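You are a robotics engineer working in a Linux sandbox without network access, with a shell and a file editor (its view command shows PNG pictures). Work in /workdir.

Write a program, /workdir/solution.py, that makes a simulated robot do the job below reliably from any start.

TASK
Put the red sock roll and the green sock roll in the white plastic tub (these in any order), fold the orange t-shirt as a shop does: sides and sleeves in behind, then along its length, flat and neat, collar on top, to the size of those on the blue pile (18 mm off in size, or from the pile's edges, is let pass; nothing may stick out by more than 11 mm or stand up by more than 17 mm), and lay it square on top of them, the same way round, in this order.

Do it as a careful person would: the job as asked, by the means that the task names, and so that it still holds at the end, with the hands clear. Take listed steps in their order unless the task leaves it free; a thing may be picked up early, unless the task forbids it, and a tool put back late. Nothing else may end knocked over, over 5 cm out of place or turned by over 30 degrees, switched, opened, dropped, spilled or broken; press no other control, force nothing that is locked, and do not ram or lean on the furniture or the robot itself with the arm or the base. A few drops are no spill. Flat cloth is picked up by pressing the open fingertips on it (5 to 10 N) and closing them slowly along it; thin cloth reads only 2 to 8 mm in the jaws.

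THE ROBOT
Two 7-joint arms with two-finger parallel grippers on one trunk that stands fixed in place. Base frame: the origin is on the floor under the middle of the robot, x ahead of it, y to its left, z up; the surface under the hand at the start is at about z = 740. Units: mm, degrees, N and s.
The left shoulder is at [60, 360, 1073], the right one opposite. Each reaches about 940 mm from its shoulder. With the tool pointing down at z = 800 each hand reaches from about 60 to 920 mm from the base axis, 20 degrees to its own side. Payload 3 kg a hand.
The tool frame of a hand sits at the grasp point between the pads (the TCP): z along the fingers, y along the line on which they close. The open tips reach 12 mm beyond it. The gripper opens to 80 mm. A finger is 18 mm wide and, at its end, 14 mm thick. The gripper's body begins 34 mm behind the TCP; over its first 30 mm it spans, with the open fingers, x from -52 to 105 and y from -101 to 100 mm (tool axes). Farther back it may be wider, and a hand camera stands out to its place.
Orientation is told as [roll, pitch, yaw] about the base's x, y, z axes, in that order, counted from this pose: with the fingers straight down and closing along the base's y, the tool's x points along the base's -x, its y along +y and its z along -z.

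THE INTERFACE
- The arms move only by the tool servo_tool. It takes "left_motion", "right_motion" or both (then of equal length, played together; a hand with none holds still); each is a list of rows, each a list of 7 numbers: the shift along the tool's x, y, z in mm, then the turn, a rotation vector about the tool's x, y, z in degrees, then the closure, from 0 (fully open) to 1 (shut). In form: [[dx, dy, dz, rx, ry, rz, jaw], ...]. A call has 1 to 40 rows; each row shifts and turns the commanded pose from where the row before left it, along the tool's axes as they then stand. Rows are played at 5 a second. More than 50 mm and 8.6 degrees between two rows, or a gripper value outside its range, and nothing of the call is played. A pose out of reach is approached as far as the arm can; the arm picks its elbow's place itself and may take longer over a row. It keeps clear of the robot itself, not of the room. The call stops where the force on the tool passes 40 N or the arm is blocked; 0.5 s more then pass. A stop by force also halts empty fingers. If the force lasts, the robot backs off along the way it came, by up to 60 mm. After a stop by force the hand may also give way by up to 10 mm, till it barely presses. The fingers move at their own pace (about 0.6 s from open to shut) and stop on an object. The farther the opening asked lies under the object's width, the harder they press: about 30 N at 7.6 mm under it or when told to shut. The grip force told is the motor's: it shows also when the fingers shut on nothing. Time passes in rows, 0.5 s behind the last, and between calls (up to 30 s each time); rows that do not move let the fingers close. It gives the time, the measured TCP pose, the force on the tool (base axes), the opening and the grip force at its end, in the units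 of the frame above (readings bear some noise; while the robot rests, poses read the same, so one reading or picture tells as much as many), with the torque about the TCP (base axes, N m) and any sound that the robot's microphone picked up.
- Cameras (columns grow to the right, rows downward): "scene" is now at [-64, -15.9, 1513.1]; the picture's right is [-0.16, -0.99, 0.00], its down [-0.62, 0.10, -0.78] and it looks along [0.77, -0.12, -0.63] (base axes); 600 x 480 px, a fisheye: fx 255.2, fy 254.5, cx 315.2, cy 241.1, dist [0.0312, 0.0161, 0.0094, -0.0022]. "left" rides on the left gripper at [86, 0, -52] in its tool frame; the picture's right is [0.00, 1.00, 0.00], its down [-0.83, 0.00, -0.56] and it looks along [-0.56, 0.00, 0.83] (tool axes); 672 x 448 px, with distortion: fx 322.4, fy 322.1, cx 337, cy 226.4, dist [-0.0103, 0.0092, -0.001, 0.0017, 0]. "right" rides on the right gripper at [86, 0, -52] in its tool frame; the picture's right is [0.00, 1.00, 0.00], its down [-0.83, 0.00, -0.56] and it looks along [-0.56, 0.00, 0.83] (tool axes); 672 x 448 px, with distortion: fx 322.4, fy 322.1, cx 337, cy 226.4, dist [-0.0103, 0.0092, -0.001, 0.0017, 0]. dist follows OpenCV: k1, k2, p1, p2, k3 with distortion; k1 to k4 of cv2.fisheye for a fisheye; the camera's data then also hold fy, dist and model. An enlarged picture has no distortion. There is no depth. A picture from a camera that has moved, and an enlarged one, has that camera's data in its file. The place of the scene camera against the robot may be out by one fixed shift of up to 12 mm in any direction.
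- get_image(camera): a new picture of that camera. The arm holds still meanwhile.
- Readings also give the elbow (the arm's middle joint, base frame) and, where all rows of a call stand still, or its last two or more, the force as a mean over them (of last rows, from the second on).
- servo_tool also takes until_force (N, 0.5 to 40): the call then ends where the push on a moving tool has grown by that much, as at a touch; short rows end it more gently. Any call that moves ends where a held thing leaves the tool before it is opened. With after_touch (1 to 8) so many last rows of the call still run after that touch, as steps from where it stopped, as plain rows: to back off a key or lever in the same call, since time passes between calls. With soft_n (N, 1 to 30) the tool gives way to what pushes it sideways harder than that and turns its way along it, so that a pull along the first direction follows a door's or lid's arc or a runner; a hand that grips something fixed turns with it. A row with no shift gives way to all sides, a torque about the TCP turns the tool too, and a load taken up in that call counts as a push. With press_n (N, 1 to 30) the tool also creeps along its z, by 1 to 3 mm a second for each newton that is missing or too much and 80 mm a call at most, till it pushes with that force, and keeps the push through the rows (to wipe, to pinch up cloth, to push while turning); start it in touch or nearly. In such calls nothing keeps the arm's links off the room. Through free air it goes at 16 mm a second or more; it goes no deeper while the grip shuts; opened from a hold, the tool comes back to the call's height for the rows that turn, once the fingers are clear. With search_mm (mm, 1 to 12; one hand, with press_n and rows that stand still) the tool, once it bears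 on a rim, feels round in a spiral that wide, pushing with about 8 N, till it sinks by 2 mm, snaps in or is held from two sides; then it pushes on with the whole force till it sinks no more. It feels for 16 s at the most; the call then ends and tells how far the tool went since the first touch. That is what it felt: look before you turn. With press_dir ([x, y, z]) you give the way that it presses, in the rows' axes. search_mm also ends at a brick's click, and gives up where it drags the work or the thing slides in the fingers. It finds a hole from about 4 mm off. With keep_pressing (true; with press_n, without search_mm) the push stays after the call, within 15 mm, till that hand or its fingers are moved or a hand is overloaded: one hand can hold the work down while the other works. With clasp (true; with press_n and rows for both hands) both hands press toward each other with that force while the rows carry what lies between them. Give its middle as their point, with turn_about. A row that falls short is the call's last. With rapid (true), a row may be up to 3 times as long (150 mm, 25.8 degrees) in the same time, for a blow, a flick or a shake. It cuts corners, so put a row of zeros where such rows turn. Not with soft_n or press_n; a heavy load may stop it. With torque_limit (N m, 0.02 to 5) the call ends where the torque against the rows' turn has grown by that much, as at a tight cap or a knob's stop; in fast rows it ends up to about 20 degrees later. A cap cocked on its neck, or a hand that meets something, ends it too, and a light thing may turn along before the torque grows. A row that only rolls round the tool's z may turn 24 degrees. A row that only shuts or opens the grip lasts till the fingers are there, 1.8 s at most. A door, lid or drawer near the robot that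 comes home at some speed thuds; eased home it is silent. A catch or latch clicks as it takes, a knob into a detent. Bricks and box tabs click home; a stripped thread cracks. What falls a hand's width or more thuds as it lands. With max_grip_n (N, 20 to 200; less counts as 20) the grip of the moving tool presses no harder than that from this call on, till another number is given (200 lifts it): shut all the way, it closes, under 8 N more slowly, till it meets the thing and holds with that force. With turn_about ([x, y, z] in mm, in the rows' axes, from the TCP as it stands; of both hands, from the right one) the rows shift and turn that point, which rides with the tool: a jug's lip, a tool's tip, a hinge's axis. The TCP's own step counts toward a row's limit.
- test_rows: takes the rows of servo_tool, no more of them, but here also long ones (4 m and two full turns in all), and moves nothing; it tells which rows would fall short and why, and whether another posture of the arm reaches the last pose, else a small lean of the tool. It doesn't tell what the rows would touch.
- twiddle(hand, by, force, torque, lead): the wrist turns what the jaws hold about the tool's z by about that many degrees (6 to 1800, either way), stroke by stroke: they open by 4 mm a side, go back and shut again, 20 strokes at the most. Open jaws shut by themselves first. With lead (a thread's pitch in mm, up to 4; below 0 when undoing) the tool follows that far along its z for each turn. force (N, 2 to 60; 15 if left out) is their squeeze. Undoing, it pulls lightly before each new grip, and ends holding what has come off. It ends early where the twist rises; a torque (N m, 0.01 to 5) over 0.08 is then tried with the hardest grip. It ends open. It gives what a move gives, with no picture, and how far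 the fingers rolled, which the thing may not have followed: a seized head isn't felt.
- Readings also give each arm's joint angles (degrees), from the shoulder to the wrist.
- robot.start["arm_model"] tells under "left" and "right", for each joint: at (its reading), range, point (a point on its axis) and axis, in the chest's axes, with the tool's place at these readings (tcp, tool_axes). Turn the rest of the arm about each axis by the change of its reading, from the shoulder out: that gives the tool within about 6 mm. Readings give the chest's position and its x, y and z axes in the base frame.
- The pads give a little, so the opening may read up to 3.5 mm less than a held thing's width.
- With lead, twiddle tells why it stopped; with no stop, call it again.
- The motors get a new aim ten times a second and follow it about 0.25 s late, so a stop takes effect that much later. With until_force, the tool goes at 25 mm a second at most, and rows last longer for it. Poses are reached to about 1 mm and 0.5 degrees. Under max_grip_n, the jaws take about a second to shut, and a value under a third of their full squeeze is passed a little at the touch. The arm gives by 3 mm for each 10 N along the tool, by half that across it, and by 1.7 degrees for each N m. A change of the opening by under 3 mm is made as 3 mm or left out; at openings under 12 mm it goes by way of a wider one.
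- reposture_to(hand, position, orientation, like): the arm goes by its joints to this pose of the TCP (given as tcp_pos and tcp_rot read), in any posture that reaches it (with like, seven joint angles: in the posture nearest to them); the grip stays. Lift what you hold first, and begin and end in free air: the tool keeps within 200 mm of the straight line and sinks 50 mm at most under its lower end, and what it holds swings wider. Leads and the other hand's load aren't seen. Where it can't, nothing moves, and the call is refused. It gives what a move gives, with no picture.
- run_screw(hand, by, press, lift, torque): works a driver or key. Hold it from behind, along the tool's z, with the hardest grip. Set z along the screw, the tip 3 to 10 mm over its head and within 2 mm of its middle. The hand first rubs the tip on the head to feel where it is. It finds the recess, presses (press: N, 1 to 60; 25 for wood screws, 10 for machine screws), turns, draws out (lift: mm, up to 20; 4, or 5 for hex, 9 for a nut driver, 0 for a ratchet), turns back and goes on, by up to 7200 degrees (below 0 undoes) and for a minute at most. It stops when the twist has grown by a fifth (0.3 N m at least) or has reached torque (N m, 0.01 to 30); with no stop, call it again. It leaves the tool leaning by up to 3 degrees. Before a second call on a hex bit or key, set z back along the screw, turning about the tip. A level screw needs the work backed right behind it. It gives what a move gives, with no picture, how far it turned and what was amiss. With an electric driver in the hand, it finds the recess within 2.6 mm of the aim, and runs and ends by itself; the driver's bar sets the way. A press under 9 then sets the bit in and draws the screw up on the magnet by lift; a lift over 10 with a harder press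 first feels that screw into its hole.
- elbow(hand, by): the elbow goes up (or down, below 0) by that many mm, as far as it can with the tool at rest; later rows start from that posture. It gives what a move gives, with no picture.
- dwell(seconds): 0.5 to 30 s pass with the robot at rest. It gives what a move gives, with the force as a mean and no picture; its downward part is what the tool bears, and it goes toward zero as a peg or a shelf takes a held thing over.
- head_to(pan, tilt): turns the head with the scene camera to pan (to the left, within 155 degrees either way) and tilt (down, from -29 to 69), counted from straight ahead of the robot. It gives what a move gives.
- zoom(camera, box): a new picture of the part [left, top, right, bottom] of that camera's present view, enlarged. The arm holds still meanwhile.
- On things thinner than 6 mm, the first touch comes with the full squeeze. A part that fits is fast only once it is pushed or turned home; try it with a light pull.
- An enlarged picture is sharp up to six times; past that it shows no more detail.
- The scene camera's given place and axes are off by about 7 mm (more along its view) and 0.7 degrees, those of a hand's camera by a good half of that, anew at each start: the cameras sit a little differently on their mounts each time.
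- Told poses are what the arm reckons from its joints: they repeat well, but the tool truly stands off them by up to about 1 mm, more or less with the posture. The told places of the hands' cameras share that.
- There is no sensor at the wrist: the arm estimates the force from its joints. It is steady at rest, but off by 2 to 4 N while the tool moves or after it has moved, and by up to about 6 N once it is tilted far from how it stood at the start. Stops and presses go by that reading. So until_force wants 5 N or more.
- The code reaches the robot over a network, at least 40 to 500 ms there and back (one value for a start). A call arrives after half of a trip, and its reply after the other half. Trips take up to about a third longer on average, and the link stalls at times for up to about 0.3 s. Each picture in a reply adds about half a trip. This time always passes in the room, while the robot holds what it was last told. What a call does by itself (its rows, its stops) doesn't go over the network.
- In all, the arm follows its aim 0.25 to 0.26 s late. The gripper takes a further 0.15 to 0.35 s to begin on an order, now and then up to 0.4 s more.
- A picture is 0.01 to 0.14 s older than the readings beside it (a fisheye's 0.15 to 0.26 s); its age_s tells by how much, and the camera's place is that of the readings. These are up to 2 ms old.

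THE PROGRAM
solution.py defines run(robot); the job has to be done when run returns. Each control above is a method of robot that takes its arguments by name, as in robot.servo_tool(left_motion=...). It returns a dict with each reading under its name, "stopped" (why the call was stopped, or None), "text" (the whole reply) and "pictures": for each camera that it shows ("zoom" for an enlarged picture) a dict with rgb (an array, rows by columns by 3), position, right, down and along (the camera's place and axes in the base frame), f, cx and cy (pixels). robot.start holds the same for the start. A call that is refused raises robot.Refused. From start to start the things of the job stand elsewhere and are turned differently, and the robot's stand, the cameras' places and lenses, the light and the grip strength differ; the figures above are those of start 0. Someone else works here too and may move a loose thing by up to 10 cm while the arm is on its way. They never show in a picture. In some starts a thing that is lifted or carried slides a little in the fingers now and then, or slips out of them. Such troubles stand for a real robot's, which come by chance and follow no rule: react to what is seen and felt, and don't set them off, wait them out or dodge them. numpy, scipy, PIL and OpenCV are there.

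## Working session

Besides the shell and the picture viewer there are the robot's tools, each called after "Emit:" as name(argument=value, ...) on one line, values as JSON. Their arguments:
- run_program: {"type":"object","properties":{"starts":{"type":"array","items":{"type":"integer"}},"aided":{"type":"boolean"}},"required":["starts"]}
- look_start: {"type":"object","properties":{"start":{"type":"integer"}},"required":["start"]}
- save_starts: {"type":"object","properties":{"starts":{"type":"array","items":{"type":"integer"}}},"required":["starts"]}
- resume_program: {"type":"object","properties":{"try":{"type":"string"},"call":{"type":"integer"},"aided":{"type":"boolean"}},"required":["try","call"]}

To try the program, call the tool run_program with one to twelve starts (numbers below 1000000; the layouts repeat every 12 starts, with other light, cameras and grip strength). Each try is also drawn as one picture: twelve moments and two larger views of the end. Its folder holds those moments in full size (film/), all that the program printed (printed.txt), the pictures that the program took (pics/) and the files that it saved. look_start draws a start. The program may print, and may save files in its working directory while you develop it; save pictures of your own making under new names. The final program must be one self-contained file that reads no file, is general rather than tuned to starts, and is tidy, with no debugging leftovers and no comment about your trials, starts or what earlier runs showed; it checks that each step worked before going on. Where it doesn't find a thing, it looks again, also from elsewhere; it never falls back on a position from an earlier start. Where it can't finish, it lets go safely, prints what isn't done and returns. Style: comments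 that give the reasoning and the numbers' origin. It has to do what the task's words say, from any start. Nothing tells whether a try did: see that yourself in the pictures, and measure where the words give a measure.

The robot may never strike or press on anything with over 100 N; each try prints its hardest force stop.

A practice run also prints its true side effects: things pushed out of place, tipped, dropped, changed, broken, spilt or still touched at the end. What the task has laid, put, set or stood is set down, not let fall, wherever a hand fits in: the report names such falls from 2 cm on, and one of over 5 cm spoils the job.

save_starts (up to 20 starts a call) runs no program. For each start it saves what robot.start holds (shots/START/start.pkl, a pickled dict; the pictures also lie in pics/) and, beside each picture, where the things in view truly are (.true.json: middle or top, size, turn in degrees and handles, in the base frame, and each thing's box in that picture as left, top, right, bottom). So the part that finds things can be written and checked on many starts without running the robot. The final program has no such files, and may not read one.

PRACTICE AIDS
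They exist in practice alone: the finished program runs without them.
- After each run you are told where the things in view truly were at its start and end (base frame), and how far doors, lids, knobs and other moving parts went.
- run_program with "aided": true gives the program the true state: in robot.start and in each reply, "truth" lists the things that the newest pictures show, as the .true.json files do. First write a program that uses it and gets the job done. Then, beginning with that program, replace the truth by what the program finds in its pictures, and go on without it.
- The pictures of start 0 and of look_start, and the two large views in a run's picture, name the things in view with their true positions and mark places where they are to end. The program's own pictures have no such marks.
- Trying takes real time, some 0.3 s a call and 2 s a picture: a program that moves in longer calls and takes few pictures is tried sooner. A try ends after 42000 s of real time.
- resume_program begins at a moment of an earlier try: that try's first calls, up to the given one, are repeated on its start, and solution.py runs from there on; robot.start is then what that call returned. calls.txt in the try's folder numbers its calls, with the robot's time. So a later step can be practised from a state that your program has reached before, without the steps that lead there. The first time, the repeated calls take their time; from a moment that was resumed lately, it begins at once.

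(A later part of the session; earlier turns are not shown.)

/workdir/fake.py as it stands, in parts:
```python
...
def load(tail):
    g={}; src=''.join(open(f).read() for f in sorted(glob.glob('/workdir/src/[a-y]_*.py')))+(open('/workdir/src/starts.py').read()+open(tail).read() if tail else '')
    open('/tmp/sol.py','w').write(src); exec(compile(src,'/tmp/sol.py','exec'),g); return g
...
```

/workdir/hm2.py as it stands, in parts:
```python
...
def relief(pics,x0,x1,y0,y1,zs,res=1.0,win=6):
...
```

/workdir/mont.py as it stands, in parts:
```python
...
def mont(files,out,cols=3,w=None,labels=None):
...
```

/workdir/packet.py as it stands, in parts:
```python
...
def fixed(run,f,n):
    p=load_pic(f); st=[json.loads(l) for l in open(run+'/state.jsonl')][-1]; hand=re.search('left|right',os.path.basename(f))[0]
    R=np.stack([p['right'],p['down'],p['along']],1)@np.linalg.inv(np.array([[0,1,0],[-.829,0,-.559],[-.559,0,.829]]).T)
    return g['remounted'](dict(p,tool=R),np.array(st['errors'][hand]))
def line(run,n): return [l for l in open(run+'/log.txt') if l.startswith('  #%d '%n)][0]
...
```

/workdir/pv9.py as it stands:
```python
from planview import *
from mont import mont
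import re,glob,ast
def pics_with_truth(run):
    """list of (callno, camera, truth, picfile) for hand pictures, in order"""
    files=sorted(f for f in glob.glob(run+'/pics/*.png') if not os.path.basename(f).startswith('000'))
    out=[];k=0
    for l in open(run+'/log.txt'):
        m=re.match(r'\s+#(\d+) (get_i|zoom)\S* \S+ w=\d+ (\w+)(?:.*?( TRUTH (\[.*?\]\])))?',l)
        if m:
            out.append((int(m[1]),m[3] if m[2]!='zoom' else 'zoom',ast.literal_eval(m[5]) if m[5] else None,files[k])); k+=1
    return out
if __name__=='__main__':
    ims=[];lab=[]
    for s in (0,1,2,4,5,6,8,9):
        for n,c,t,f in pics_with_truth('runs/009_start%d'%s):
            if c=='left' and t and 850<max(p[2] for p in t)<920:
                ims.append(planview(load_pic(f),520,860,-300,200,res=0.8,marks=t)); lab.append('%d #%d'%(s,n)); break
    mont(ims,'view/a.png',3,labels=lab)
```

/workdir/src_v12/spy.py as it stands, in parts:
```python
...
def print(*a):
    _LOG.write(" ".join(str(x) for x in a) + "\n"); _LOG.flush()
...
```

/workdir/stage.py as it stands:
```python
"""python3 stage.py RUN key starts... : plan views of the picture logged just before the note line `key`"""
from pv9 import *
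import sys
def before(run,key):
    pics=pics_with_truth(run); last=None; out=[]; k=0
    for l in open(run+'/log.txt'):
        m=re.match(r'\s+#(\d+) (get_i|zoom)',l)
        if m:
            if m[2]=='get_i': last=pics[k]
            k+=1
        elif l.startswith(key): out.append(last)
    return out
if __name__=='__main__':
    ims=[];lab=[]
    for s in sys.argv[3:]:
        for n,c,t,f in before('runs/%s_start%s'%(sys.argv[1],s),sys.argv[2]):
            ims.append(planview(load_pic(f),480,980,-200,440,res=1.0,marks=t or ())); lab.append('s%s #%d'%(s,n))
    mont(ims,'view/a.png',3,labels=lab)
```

```bash
cd /workdir; ls runs | tail -14; for d in runs/025*; do echo "== $d"; grep -E "^(variant|strip \[|neat|stacked|square|stereo|STRICT|far fold|laying|pat )" $d/log.txt | cut -c1-190 | head -14; done; cat packet.py hm4.py
```

```text
024_start8
024_start9
025_start12
025_start13
025_start14
025_start15
025_start16
025_start17
025_start18
025_start19
025_start20
025_start21
025_start22
025_start23
== runs/025_start12
variant 12 194.0 46.0 26.0 ('crease', 'top', 'out') True
far fold [105.0, 60.0] [109.0, 457.0] [[ 921.3 -130.7] 97.3 m0.0] 152.058 67.486 [554.0, -104.0]
strip [[646.9  53. ] 91.0 484x208] [-99.0, -95.0] [103.0, 96.0] [202.0, 191.0] [240.0, 240.0, 238.0, 238.0, 237.0, 237.0, 238.0, 239.0, 239.0]
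neat [[642.9 117.6] 89.4 250x204] [250.0, 236.0] [204.0, 202.0] 10.786 5.574
laying 121.286 -125.157 201.443 67.443 67.443
stacked [[ 686.6 -211.8] 5.2 239x211] [[ 682.  -210.7] 4.2 230x207] 0.0
square 6.523 0.067
neat [[ 686.6 -211.8] 5.2 239x211] [239.0, 236.0] [211.0, 208.0] 2.081 15.463
stacked [[ 686.1 -212.3] 4.8 239x211] [[ 682.  -210.7] 4.2 230x207] 0.0
stereo [[ 686.1 -212.3] 4.8 239x211] [13.0, 22.0, 30.0, 34.0, 36.0] 35.986 [629.0, -127.0] [-50.0, 90.0]
stacked [[ 684.5 -211.1] 4.8 242x211] [[ 682.  -210.7] 4.2 230x207] 0.0
stereo [[ 684.5 -211.1] 4.8 242x211] [11.0, 17.0, 22.0, 27.0, 31.0] 30.998 [646.0, -124.0] [-31.0, 90.0]
pat [-31.  90.] 31
pat [105. -50.] 30
== runs/025_start13
variant 13 200.0 46.0 32.0 ('out', 'top') True
far fold [107.0, 60.0] [109.0, 463.0] [[ 917.7 -109.6] 97.6 m0.0] 146.899 61.987 [550.0, -94.0]
strip [[652.9  67.5] 91.1 485x215] [-105.0, -105.0] [104.0, 98.0] [209.0, 203.0] [241.0, 240.0, 242.0, 237.0, 236.0, 236.0, 234.0, 234.0, 236.0]
neat [[656.8 111.8] 88.4 250x218] [250.0, 239.0] [218.0, 213.0] 9.746 6.405
laying 123.164 -125.773 203.937 69.937 69.937
stacked [[ 685.1 -225.7] 7.9 241x214] [[ 677.4 -219.7] 4.1 232x207] 0.0
square 14.929 0.098
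neat [[ 685.1 -225.7] 7.9 241x214] [241.0, 236.0] [214.0, 209.0] 4.975 7.393
stacked [[ 685.3 -225.3] 7.8 242x214] [[ 677.4 -219.7] 4.1 232x207] 0.0
stereo [[ 685.3 -225.3] 7.8 242x214] [16.0, 24.0, 27.0, 31.0, 34.0] 53.321 [574.0, -192.0] [-106.0, 48.0]
stacked [[ 777.8 -213. ] 30.5 177x216] [[ 677.4 -219.7] 4.1 232x207] 10770.0
stereo [[ 777.8 -213. ] 30.5 177x216] [2.0, 38.0, 63.0, 71.0, 71.0] 71.0 [709.0, -241.0] [-73.0, 11.0]
pat [-73.  11.] 71
pat [-11.  86.] 71
== runs/025_start14
variant 14 194.0 54.0 26.0 ('top', 'in') True
far fold [96.0, 60.0] [106.0, 464.0] [[ 920.7 -128.2] 97.3 m0.0] 145.635 64.819 [561.0, -112.0]
strip [[653.5  51. ] 90.0 484x206] [-101.0, -101.0] [101.0, 97.0] [202.0, 198.0] [241.0, 241.0, 239.0, 237.0, 238.0, 238.0, 238.0, 239.0, 240.0]
neat [[667.9 112.3] 90.6 246x211] [246.0, 234.0] [211.0, 206.0] 10.587 7.539
laying 120.764 -122.72 190.484 56.484 56.484
stacked [[ 676.5 -221.7] 6.0 243x205] [[ 676.4 -217.5] 4.2 232x209] 17.0
square 7.951 0.048
neat [[ 676.5 -221.7] 6.0 243x205] [243.0, 240.0] [205.0, 201.0] 2.12 8.44
stacked [[ 676.2 -221.9] 6.0 243x205] [[ 676.4 -217.5] 4.2 232x209] 21.0
stereo [[ 676.2 -221.9] 6.0 243x205] [19.0, 28.0, 33.0, 36.0, 64.0] 63.188 [596.0, -200.0] [-77.0, 31.0]
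pat [-77.  31.] 63
pat [-78.  87.] 38
pat [-13.  48.] 37
stacked [[ 676.8 -220.3] 5.9 244x205] [[ 676.4 -217.5] 4.2 232x209] 0.0
== runs/025_start15
variant 15 200.0 54.0 32.0 ('crease', 'top', 'out') True
far fold [108.0, 60.0] [107.0, 461.0] [[ 916.6 -127.3] 97.6 m0.0] 144.855 59.989 [550.0, -104.0]
strip [[654.1  52.7] 90.7 486x216] [-99.0, -107.0] [106.0, 104.0] [205.0, 212.0] [243.0, 241.0, 241.0, 235.0, 235.0, 233.0, 233.0, 232.0, 235.0]
neat [[642.1 117.3] 89.5 248x218] [248.0, 231.0] [218.0, 213.0] 12.006 9.493
STRICT the folded shirt's edges are not straight
neat [[642.1 117.3] 89.5 248x218] [248.0, 231.0] [218.0, 213.0] 12.006 9.493
laying 118.444 -120.643 186.087 52.087 52.087
stacked [[ 684.4 -213.4] 7.6 244x217] [[ 685.3 -206.3] 4.7 232x208] 0.0
square 13.425 0.071
neat [[ 684.4 -213.4] 7.6 244x217] [244.0, 237.0] [217.0, 212.0] 5.387 10.238
stacked [[ 685.4 -213.3] 7.9 245x216] [[ 685.3 -206.3] 4.7 232x208] 0.0
stereo [[ 685.4 -213.3] 7.9 245x216] [16.0, 23.0, 29.0, 32.0, 36.0] 36.26 [743.0, -283.0] [47.0, -77.0]
stacked [[ 685.4 -211.6] 6.9 246x218] [[ 685.3 -206.3] 4.7 232x208] 0.0
stereo [[ 685.4 -211.6] 6.9 246x218] [17.0, 22.0, 26.0, 30.0, 39.0] 62.72 [781.0, -106.0] [107.0, 93.0]
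== runs/025_start16
variant 16 194.0 46.0 32.0 ('out', 'top') True
far fold [105.0, 60.0] [110.0, 459.0] [[ 920.1 -128.5] 97.3 m0.0] 154.244 69.177 [552.0, -112.0]
strip [[654.1  51.3] 91.9 487x217] [-107.0, -101.0] [106.0, 97.0] [214.0, 199.0] [242.0, 241.0, 241.0, 240.0, 241.0, 241.0, 241.0, 241.0, 242.0]
neat [[659.4 109.9] 90.5 253x215] [253.0, 241.0] [215.0, 211.0] 11.342 6.922
STRICT the shirt is not folded to the pile's size
neat [[659.4 109.9] 90.5 253x215] [253.0, 241.0] [215.0, 211.0] 11.342 6.922
laying 125.333 -126.622 206.955 72.955 72.955
stacked [[ 684.6 -224.9] 5.6 239x218] [[ 675.1 -219.6] 4.0 232x209] 0.0
square 12.135 0.099
neat [[ 684.6 -224.9] 5.6 239x218] [239.0, 235.0] [218.0, 213.0] 3.577 4.987
stacked [[ 685.  -224.3] 5.9 239x218] [[ 675.1 -219.6] 4.0 232x209] 0.0
stereo [[ 685.  -224.3] 5.9 239x218] [18.0, 24.0, 29.0, 32.0, 34.0] 34.7 [776.0, -301.0] [82.0, -86.0]
stacked [[ 790.9 -204.6] 6.9 178x216] [[ 675.1 -219.6] 4.0 232x209] 13211.0
stereo [[ 790.9 -204.6] 6.9 178x216] [-8.0, 18.0, 58.0, 71.0, 71.0] 70.994 [745.0, -191.0] [-44.0, 19.0]
== runs/025_start17
variant 17 200.0 46.0 26.0 ('top', 'in') True
far fold [102.0, 60.0] [107.0, 463.0] [[ 912.7 -125.6] 97.3 m0.0] 142.456 59.962 [550.0, -112.0]
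strip [[653.8  50.9] 91.7 484x212] [-104.0, -102.0] [103.0, 98.0] [207.0, 200.0] [240.0, 240.0, 239.0, 237.0, 239.0, 239.0, 238.0, 239.0, 240.0]
neat [[667.5 113.5] 91.9 252x212] [252.0, 239.0] [212.0, 208.0] 10.219 4.822
laying 123.041 -126.569 204.61 70.61 70.61
stacked [[ 679.5 -223.1] 8.7 243x212] [[ 675.4 -220.8] 5.8 232x209] 0.0
square 9.372 0.09
neat [[ 679.5 -223.1] 8.7 243x212] [243.0, 241.0] [212.0, 208.0] 1.973 14.816
stacked [[ 679.3 -224.2] 8.8 243x211] [[ 675.4 -220.8] 5.8 232x209] 0.0
stereo [[ 679.3 -224.2] 8.8 243x211] [20.0, 26.0, 31.0, 33.0, 37.0] 46.636 [569.0, -210.0] [-106.0, 31.0]
pat [-106.   31.] 47
pat [91. 58.] 37
pat [-5. 43.] 35
stacked [[ 676.8 -225.2] 8.7 247x211] [[ 675.4 -220.8] 5.8 232x209] 0.0
== runs/025_start18
variant 18 194.0 54.0 32.0 ('crease', 'top', 'out') True
far fold [97.0, 60.0] [105.0, 465.0] [[894.1  -9.5] 93.6 m0.0] 130.004 64.13 [552.0, 28.0]
strip [[654.4  91.7] 92.1 482x214] [-105.0, -93.0] [101.0, 92.0] [205.0, 184.0] [239.0, 236.0, 236.0, 237.0, 238.0, 238.0, 238.0, 239.0, 239.0]
neat [[670.2 111.3] 91.0 249x209] [249.0, 237.0] [209.0, 203.0] 11.053 5.835
STRICT the folded shirt's edges are not straight
neat [[670.2 111.3] 91.0 249x209] [249.0, 237.0] [209.0, 203.0] 11.053 5.835
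laying 123.279 -124.77 195.049 61.049 61.049
stacked [[ 697.3 -219.1] 2.1 235x210] [[ 689.7 -219.7] 2.2 232x207] 0.0
square 7.812 0.1
neat [[ 697.3 -219.1] 2.1 235x210] [235.0, 230.0] [210.0, 204.0] 3.584 12.66
stacked [[ 696.9 -220.3] 2.5 238x208] [[ 689.7 -219.7] 2.2 232x207] 0.0
stereo [[ 696.9 -220.3] 2.5 238x208] [18.0, 26.0, 38.0, 43.0, 46.0] 45.928 [661.0, -191.0] [-35.0, 31.0]
stacked [[ 696.2 -216.5] 1.0 239x210] [[ 689.7 -219.7] 2.2 232x207] 0.0
stereo [[ 696.2 -216.5] 1.0 239x210] [17.0, 23.0, 29.0, 37.0, 40.0] 58.365 [628.0, -131.0] [-67.0, 87.0]
== runs/025_start19
variant 19 200.0 54.0 26.0 ('out', 'top') True
far fold [106.0, 60.0] [110.0, 465.0] [[ 918.  -121.5] 97.1 m0.0] 146.816 62.538 [550.0, -98.0]
strip [[654.7  62.5] 91.9 486x213] [-105.0, -102.0] [103.0, 101.0] [208.0, 203.0] [241.0, 237.0, 237.0, 235.0, 235.0, 235.0, 234.0, 233.0, 236.0]
neat [[660.2 113.9] 90.8 246x213] [246.0, 236.0] [213.0, 208.0] 7.353 6.312
laying 120.089 -124.426 191.514 57.514 57.514
stacked [[ 684.8 -217.5] 6.8 242x211] [[ 681.9 -215.1] 4.8 233x206] 0.0
square 7.085 0.1
neat [[ 684.8 -217.5] 6.8 242x211] [242.0, 238.0] [211.0, 208.0] 2.026 15.28
stacked [[ 684.5 -218.1] 6.6 242x212] [[ 681.9 -215.1] 4.8 233x206] 0.0
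stereo [[ 684.5 -218.1] 6.6 242x212] [17.0, 22.0, 30.0, 35.0, 37.0] 36.997 [630.0, -146.0] [-46.0, 78.0]
stacked [[ 772.7 -216. ] -19.9 180x223] [[ 681.9 -215.1] 4.8 233x206] 9555.0
stereo [[ 772.7 -216. ] -19.9 180x223] [-4.0, 26.0, 43.0, 71.0, 71.0] 70.904 [726.0, -267.0] [-27.0, -64.0]
pat [-27. -64.] 71
pat [-75.  22.] 70
== runs/025_start20
variant 8 194.0 46.0 32.0 ('top', 'in') False
far fold [98.0, 60.0] [104.0, 463.0] [[911.9 -92.5] 96.7 m0.0] 147.675 63.189 [551.0, -73.0]
strip [[648.7  80.7] 90.8 488x209] [-98.0, -103.0] [99.0, 99.0] [197.0, 203.0] [244.0, 242.0, 240.0, 234.0, 234.0, 233.0, 233.0, 231.0, 232.0]
neat [[671.5 112.5] 90.0 254x214] [254.0, 240.0] [214.0, 204.0] 10.5 7.5
STRICT the shirt is not folded to the pile's size
neat [[671.5 112.5] 90.0 254x214] [254.0, 240.0] [214.0, 204.0] 10.5 7.5
laying 122.25 -127.5 204.75 70.75 70.75
stacked [[ 665.8 -238.2] 2.3 262x231] [[ 683.6 -221.8] 3.3 231x207] 1429.0
square 20.794 0.036
neat [[ 665.8 -238.2] 2.3 262x231] [262.0, 251.0] [231.0, 183.0] 27.518 116.877
STRICT the shirt is not folded to the pile's size
neat [[ 665.8 -238.2] 2.3 262x231] [262.0, 251.0] [231.0, 183.0] 27.518 116.877
STRICT the folded shirt's edges are not straight
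stacked [[ 666.5 -239.1] 2.5 261x230] [[ 683.6 -221.8] 3.3 231x207] 1424.0
== runs/025_start21
variant 7 200.0 54.0 32.0 ('out', 'top') True
far fold [104.0, 60.0] [97.0, 462.0] [[ 913.3 -130.4] 96.8 m0.0] 141.29 49.508 [550.0, -97.0]
strip [[652.4  51.3] 91.0 486x209] [-98.0, -102.0] [102.0, 100.0] [200.0, 202.0] [240.0, 241.0, 238.0, 235.0, 234.0, 234.0, 234.0, 235.0, 234.0]
neat [[665.8 113.8] 91.4 252x213] [252.0, 240.0] [213.0, 202.0] 9.142 8.499
laying 121.494 -125.601 194.095 60.095 60.095
stacked [[ 691.7 -216. ] 2.8 243x217] [[ 682.5 -216.3] 4.5 232x209] 0.0
square 12.581 0.054
neat [[ 691.7 -216. ] 2.8 243x217] [243.0, 237.0] [217.0, 204.0] 10.981 9.026
stacked [[ 692.  -216.6] 3.5 243x216] [[ 682.5 -216.3] 4.5 232x209] 0.0
stereo [[ 692.  -216.6] 3.5 243x216] [15.0, 25.0, 30.0, 34.0, 38.0] 56.28 [619.0, -178.0] [-71.0, 43.0]
stacked [[ 782.6 -196.5] 35.8 185x221] [[ 682.5 -216.3] 4.5 232x209] 10210.0
stereo [[ 782.6 -196.5] 35.8 185x221] [-8.0, 33.0, 50.0, 71.0, 71.0] 70.996 [735.0, -147.0] [-10.0, 69.0]
pat [-10.  69.] 71
pat [-78. -18.] 71
== runs/025_start22
variant 8 194.0 46.0 32.0 ('top', 'in') False
far fold [105.0, 60.0] [101.0, 466.0] [[918.6 -80.9] 98.0 m0.0] 152.368 59.499 [550.0, -59.0]
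strip [[651.4  80.9] 91.5 484x209] [-103.0, -102.0] [102.0, 94.0] [205.0, 196.0] [240.0, 240.0, 241.0, 236.0, 236.0, 236.0, 235.0, 236.0, 239.0]
neat [[666.5 110.4] 91.9 248x210] [248.0, 234.0] [210.0, 205.0] 12.268 8.27
STRICT the folded shirt's edges are not straight
neat [[666.5 110.4] 91.9 248x210] [248.0, 234.0] [210.0, 205.0] 12.268 8.27
laying 121.256 -126.701 202.957 68.957 68.957
stacked [[ 674.  -224.6] 1.6 238x213] [[ 668.9 -220.4] 4.1 232x208] 0.0
square 9.802 0.099
neat [[ 674.  -224.6] 1.6 238x213] [238.0, 234.0] [213.0, 209.0] 2.916 9.934
stacked [[ 673.2 -225.5] 0.8 237x214] [[ 668.9 -220.4] 4.1 232x208] 0.0
stereo [[ 673.2 -225.5] 0.8 237x214] [17.0, 23.0, 28.0, 32.0, 35.0] 35.84 [626.0, -135.0] [-46.0, 91.0]
pat [-46.  91.] 36
pat [ 68. -92.] 32
== runs/025_start23
variant 3 200.0 54.0 26.0 ('crease', 'top', 'out') False
far fold [112.0, 60.0] [105.0, 454.0] [[ 917.5 -134.1] 96.0 m0.0] 145.811 58.003 [550.0, -93.0]
"""python3 packet.py RUN starts... : plan of the packet on the pile"""
from stage import *
import json
def fixed(run,f,n):
    p=load_pic(f); st=[json.loads(l) for l in open(run+'/state.jsonl')][-1]; hand=re.search('left|right',os.path.basename(f))[0]
    R=np.stack([p['right'],p['down'],p['along']],1)@np.linalg.inv(np.array([[0,1,0],[-.829,0,-.559],[-.559,0,.829]]).T)
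    return g['remounted'](dict(p,tool=R),np.array(st['errors'][hand]))
def line(run,n): return [l for l in open(run+'/log.txt') if l.startswith('  #%d '%n)][0]
if __name__=='__main__':
    ims=[];lab=[]
    for s in sys.argv[2:]:
        run='runs/%s_start%s'%(sys.argv[1],s)
        for n,c,t,f in before(run,'packet'):
            l=line(run,n); m=re.search(r'BLUE (\[.*?\]) (\S+)',l); c0=ast.literal_eval(m[1]) if m else [668,-250]
            im=planview(fixed(run,f,n),c0[0]-150,c0[0]+170,c0[1]-160,c0[1]+160,z=792,res=0.7,marks=t or ())
            if m:
                b=g['Box'](c0,float(m[2]),215,244,0).corners(); cv2.polylines(im,[np.c_[(c0[1]+160-b[:,1])/0.7,(c0[0]+170-b[:,0])/0.7].astype(np.int32)],True,(255,0,0),1)
            tz=re.search(r'top (\d+)',l); ims.append(im); lab.append('s%s top %s'%(s,tz[1] if tz else ''))
    mont(ims,'view/a.png',4,labels=lab)
"""python3 hm4.py RUN start:index ... : height maps of the n-th stereo"""
from hm2 import *
ims=[];lab=[]
for a in sys.argv[2:]:
    s,i=a.split(':'); run='runs/%s_start%s'%(sys.argv[1],s); P=pics_with_truth(run); b=before(run,'stereo')[int(i)]; k=P.index(b)
    pics=[fixed(run,f,n) for n,c,t,f in P[k-2:k+1]]
    l=line(run,b[0]); m=re.search(r'BLUE (\[.*?\]) (\S+)',l); c0=ast.literal_eval(m[1])
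    x0,x1,y0,y1=c0[0]-140,c0[0]+140,c0[1]-130,c0[1]+130
    H,Q=relief(pics,x0,x1,y0,y1,np.arange(780,830,1.0),res=0.9)
    c=cv2.applyColorMap(((H-781-5).clip(0,35)*7.28).astype(np.uint8),cv2.COLORMAP_JET)[...,::-1].copy(); c[Q<0.25]=0
    bx=g['Box'](c0,float(m[2]),215,244,0).corners(); cv2.polylines(c,[np.c_[(y1-bx[:,1])/0.9,(x1-bx[:,0])/0.9].astype(np.int32)],True,(255,255,255),1)
    ims.append(c); lab.append('s'+a+' top %d med %.0f'%(int(re.search(r' top (\d+)',l)[1])-781,np.median(H[50:-50,45:-45])-781))
mont(ims,'view/a.png',6,labels=lab)
```

```bash
cd /workdir; cat > t_true.py <<'E'
import sys,re,ast,numpy as np,glob
run=sys.argv[1]
for d in sorted(glob.glob('runs/%s_start*'%run)):
    L=open(d+'/log.txt').read().split('\n')
    last=None;k=0
    for l in L:
        if 'TRUTH' in l and 'BLUE' in l and 'CORNERS' in l: last=l
        if l.startswith('stacked') and last:
            k+=1
            if len(sys.argv)<3 and k>1: break
            C=np.array(ast.literal_eval(re.search(r'CORNERS (\[\[.*?\]\])',last)[1]))[:,:2]
            m=re.search(r'BLUE (\[.*?\]) (\S+)',last); c=np.array(ast.literal_eval(m[1])); yaw=float(m[2])
            yaw=(yaw+45)%90-45
            h=np.array([np.cos(np.radians(yaw)),np.sin(np.radians(yaw))]); a=np.array([-h[1],h[0]])
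            Q=np.c_[(C-c)@h,(C-c)@a]
            print(d[-7:],'yaw %.1f'%yaw,'top',int(re.search(r' top (\d+)',last)[1])-781,np.round(Q).astype(int).tolist(), 'far %+.0f near %+.0f left %+.0f right %+.0f'%(Q[:,0].max()-122,-Q[:,0].min()-122,Q[:,1].max()-107.5,-Q[:,1].min()-107.5))
E
python3 t_true.py 025; python3 - <<'E'
import json,glob
f=sorted(glob.glob('/workdir/shots/0/pics/*scene*.true.json'))[0]
for t in json.load(open(f)):
    if 'blue' in str(t) or 'orange' in str(t): print(t)
E
```

```text
start12 yaw 5.0 top 39 [[116, 86], [-115, 98], [-112, -105], [110, -83]] far -6 near -7 left -9 right -3
start13 yaw 4.0 top 32 [[115, 97], [-117, 87], [-107, -113], [125, -98]] far +3 near -5 left -10 right +5
start14 yaw 4.0 top 36 [[105, 96], [-119, 92], [-108, -114], [119, -90]] far -3 near -3 left -12 right +6
start15 yaw 4.0 top 40 [[109, 92], [-132, 87], [-104, -125], [115, -106]] far -7 near +10 left -16 right +18
start16 yaw 4.0 top 36 [[122, 89], [-111, 94], [-92, -116], [129, -93]] far +7 near -11 left -14 right +8
start17 yaw 5.0 top 38 [[110, 89], [-122, 87], [-111, -116], [125, -96]] far +3 near -0 left -19 right +8
start18 yaw 2.0 top 46 [[119, 86], [-90, 96], [-108, -104], [125, -78]] far +3 near -14 left -11 right -3
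start19 yaw 3.0 top 39 [[113, 91], [-118, 91], [-108, -116], [131, -84]] far +9 near -4 left -16 right +9
start20 yaw 3.0 top 82 [[104, 99], [-127, 30], [-94, -116], [107, -110]] far -15 near +5 left -9 right +9
start21 yaw 5.0 top 36 [[130, 86], [-110, 103], [-114, -102], [112, -109]] far +8 near -8 left -4 right +2
start22 yaw 4.0 top 35 [[122, 88], [-107, 98], [-119, -106], [117, -98]] far +0 near -3 left -10 right -2
```

```bash
cd /workdir; cat hm2.py stage.py dev.py ed.py; python3 - <<'E'
import json,glob
for d in sorted(glob.glob('/workdir/runs/025*')):
    st=[json.loads(l) for l in open(d+'/state.jsonl')]
    S=set()
    for s in st:
        if 'pile' in s['boxes']: S.add((round(s['boxes']['pile'][2]),round(s['boxes']['pile'][3])))
    print(d[-7:],st[-1]['home'].get('pile'),S)
E
```

```text
from packet import *
def relief(pics,x0,x1,y0,y1,zs,res=1.0,win=6):
    xs=np.arange(x1,x0,-res); ys=np.arange(y1,y0,-res); S=[]
    L=[np.log(p['rgb'].astype(np.float32).mean(2)+3) for p in pics]
    for z in zs:
        G=np.stack(np.broadcast_arrays(xs[:,None],ys[None,:],z),-1); W=[]
        for p,l in zip(pics,L):
            u,v=project(p,G); im=cv2.remap(l,u.astype(np.float32),v.astype(np.float32),cv2.INTER_CUBIC)
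            im=cv2.GaussianBlur(im,(0,0),1.0/res)-cv2.GaussianBlur(im,(0,0),3.5/res)
            W.append(im/np.sqrt(cv2.GaussianBlur(im*im,(0,0),4/res)+1e-6))
        S.append(np.mean([cv2.GaussianBlur(W[a]*W[b],(0,0),win/res) for a in range(len(W)) for b in range(a)],0))
    S=np.array(S); return np.array(zs)[S.argmax(0)],S.max(0)
def colour(H,level): return cv2.applyColorMap(((H-level).clip(0,50)*5.1).astype(np.uint8),cv2.COLORMAP_JET)[...,::-1].copy()
if __name__=='__main__':
    ims=[];lab=[]
    for s in sys.argv[2:]:
        run='runs/%s_start%s'%(sys.argv[1],s); P=pics_with_truth(run); b=before(run,'strip')[0]; k=P.index(b)
        pics=[fixed(run,f,n) for n,c,t,f in P[k-1:k+1]]
        H,Q=relief(pics,520,800,-60,400,np.arange(734,790,1.0))
        ims.append(planview(pics[1],520,800,-60,400,z=748,res=1.0)); lab.append('s'+s+re.search(r' top \d+',line(run,b[0]))[0])
        ims.append(colour(H,740)); lab.append('Q %.2f'%np.median(Q[45:-45,50:-50]))
    mont(ims,'view/a.png',4,labels=lab)
"""python3 stage.py RUN key starts... : plan views of the picture logged just before the note line `key`"""
from pv9 import *
import sys
def before(run,key):
    pics=pics_with_truth(run); last=None; out=[]; k=0
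    for l in open(run+'/log.txt'):
        m=re.match(r'\s+#(\d+) (get_i|zoom)',l)
        if m:
            if m[2]=='get_i': last=pics[k]
            k+=1
        elif l.startswith(key): out.append(last)
    return out
if __name__=='__main__':
    ims=[];lab=[]
    for s in sys.argv[3:]:
        for n,c,t,f in before('runs/%s_start%s'%(sys.argv[1],s),sys.argv[2]):
            ims.append(planview(load_pic(f),480,980,-200,440,res=1.0,marks=t or ())); lab.append('s%s #%d'%(s,n))
    mont(ims,'view/a.png',3,labels=lab)
import json, glob, os, pickle, numpy as np, cv2
from PIL import Image
def load_src(*names):
    g={}
    fs=sorted(glob.glob('/workdir/src/[a-y]_*.py'))
    exec(compile(''.join(open(f).read() for f in fs),'sol','exec'),g)
    return g
def load_pic(path):
    path=path.replace('.png','').replace('.json','')
    p=json.load(open(path+'.json'))
    for k in ('position','right','down','along'): p[k]=np.array(p[k],float)
    p['rgb']=np.array(Image.open(path+'.png').convert('RGB'))
    return p
def sub(p,a,b):
    s=open(p).read(); assert s.count(a)==1,(p,a,s.count(a)); open(p,'w').write(s.replace(a,b))
start12 [[695.1649169921875, -389.3979797363281], 15.068486213684082, 230.79660034179688, 207.1761474609375, 781.0] {(242, 221), (230, 207), (231, 207), (245, 205)}
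start13 [[682.8003540039062, -375.68646240234375], 6.581944942474365, 231.60791015625, 208.56846618652344, 781.0] {(232, 207), (232, 208), (232, 209)}
start14 [[679.4568481445312, -527.3131103515625], -7.8533172607421875, 231.1532745361328, 209.78660583496094, 781.0] {(231, 210), (232, 209), (231, 207)}
start15 [[689.751953125, -428.62689208984375], 0.8550973534584045, 230.84011840820312, 208.54408264160156, 781.0] {(230, 206), (232, 208), (231, 208), (231, 209)}
start16 [[676.9909057617188, -484.55035400390625], -4.6668548583984375, 232.5579376220703, 208.72903442382812, 781.0] {(232, 208), (232, 209), (233, 209)}
start17 [[680.3062133789062, -415.94696044921875], 3.1221303939819336, 231.5035400390625, 208.51953125, 781.0] {(231, 207), (232, 208), (232, 209), (232, 210)}
start18 [[697.0, -216.0], 0.0, 232.5, 208.5, 781.0] {(232, 207), (232, 213), (232, 208), (231, 208)}
start19 [[694.9005737304688, -397.77630615234375], 8.93058967590332, 231.47779846191406, 209.39874267578125, 781.0] {(233, 206), (234, 206), (231, 208), (231, 209)}
start20 [[695.2102661132812, -316.2278137207031], 1.7899105548858643, 230.7006072998047, 207.83677673339844, 781.0] {(232, 207), (232, 210), (232, 206), (231, 207), (231, 206), (231, 208)}
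start21 [[694.063720703125, -435.02862548828125], 2.385944128036499, 232.04995727539062, 208.88253784179688, 781.0] {(232, 208), (232, 209), (231, 209)}
start22 [[675.25, -336.0], 0.0, 231.0, 208.5, 781.0] {(232, 206), (231, 207), (232, 208), (230, 207), (231, 208)}
start23 [[678.626953125, -511.5623779296875], 1.9091525077819824, 230.4228515625, 207.58554077148438, 781.0] {(230, 206), (230, 208), (231, 209)}
```

Emit:
save_starts(starts=[24,25,26,27,28,29,30,31,32,33,34,35])

```text
shots/24: start.pkl, pics/000_scene.true.json, pics/000_right.true.json, pics/000_left.true.json
shots/25: start.pkl, pics/000_scene.true.json, pics/000_right.true.json, pics/000_left.true.json
shots/26: start.pkl, pics/000_scene.true.json, pics/000_right.true.json, pics/000_left.true.json
shots/27: start.pkl, pics/000_scene.true.json, pics/000_right.true.json, pics/000_left.true.json
shots/28: start.pkl, pics/000_scene.true.json, pics/000_right.true.json, pics/000_left.true.json
shots/29: start.pkl, pics/000_scene.true.json, pics/000_right.true.json, pics/000_left.true.json
shots/30: start.pkl, pics/000_scene.true.json, pics/000_right.true.json, pics/000_left.true.json
shots/31: start.pkl, pics/000_scene.true.json, pics/000_right.true.json, pics/000_left.true.json
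shots/32: start.pkl, pics/000_scene.true.json, pics/000_right.true.json, pics/000_left.true.json
shots/33: start.pkl, pics/000_scene.true.json, pics/000_right.true.json, pics/000_left.true.json
shots/34: start.pkl, pics/000_scene.true.json, pics/000_right.true.json, pics/000_left.true.json
shots/35: start.pkl, pics/000_scene.true.json, pics/000_right.true.json, pics/000_left.true.json
```

```bash
cd /workdir; cat > t_rel.py <<'E'
from hm2 import *
ims=[];lab=[]
for s in (12,13,14,15,16,17,18,19,21,22):
    run='runs/025_start%d'%s; P=pics_with_truth(run); b=before(run,'stereo')[0]; k=P.index(b)
    pics=[fixed(run,f,n) for n,c,t,f in P[k-2:k+1]]
    l=line(run,b[0]); m=re.search(r'BLUE (\[.*?\]) (\S+)',l); c0=ast.literal_eval(m[1])
    x0,x1,y0,y1=c0[0]-130,c0[0]+130,c0[1]-120,c0[1]+120
    H,Q=relief(pics,x0,x1,y0,y1,np.arange(781,850,1.0),res=1.0)
    c=cv2.applyColorMap(((H-781).clip(0,50)*5.1).astype(np.uint8),cv2.COLORMAP_JET)[...,::-1].copy()
    ims.append(c); lab.append('s%d top %d'%(s,int(re.search(r' top (\d+)',l)[1])-781))
    ims.append(np.dstack([(Q.clip(0,1)*255).astype(np.uint8)]*3)); lab.append('Q med %.2f p5 %.2f'%(np.median(Q[30:170,40:-40]),np.percentile(Q[30:170,40:-40],5)))
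mont(ims,'view/a.png',6,labels=lab)
E
python3 t_rel.py
```

```text
(no output)
```

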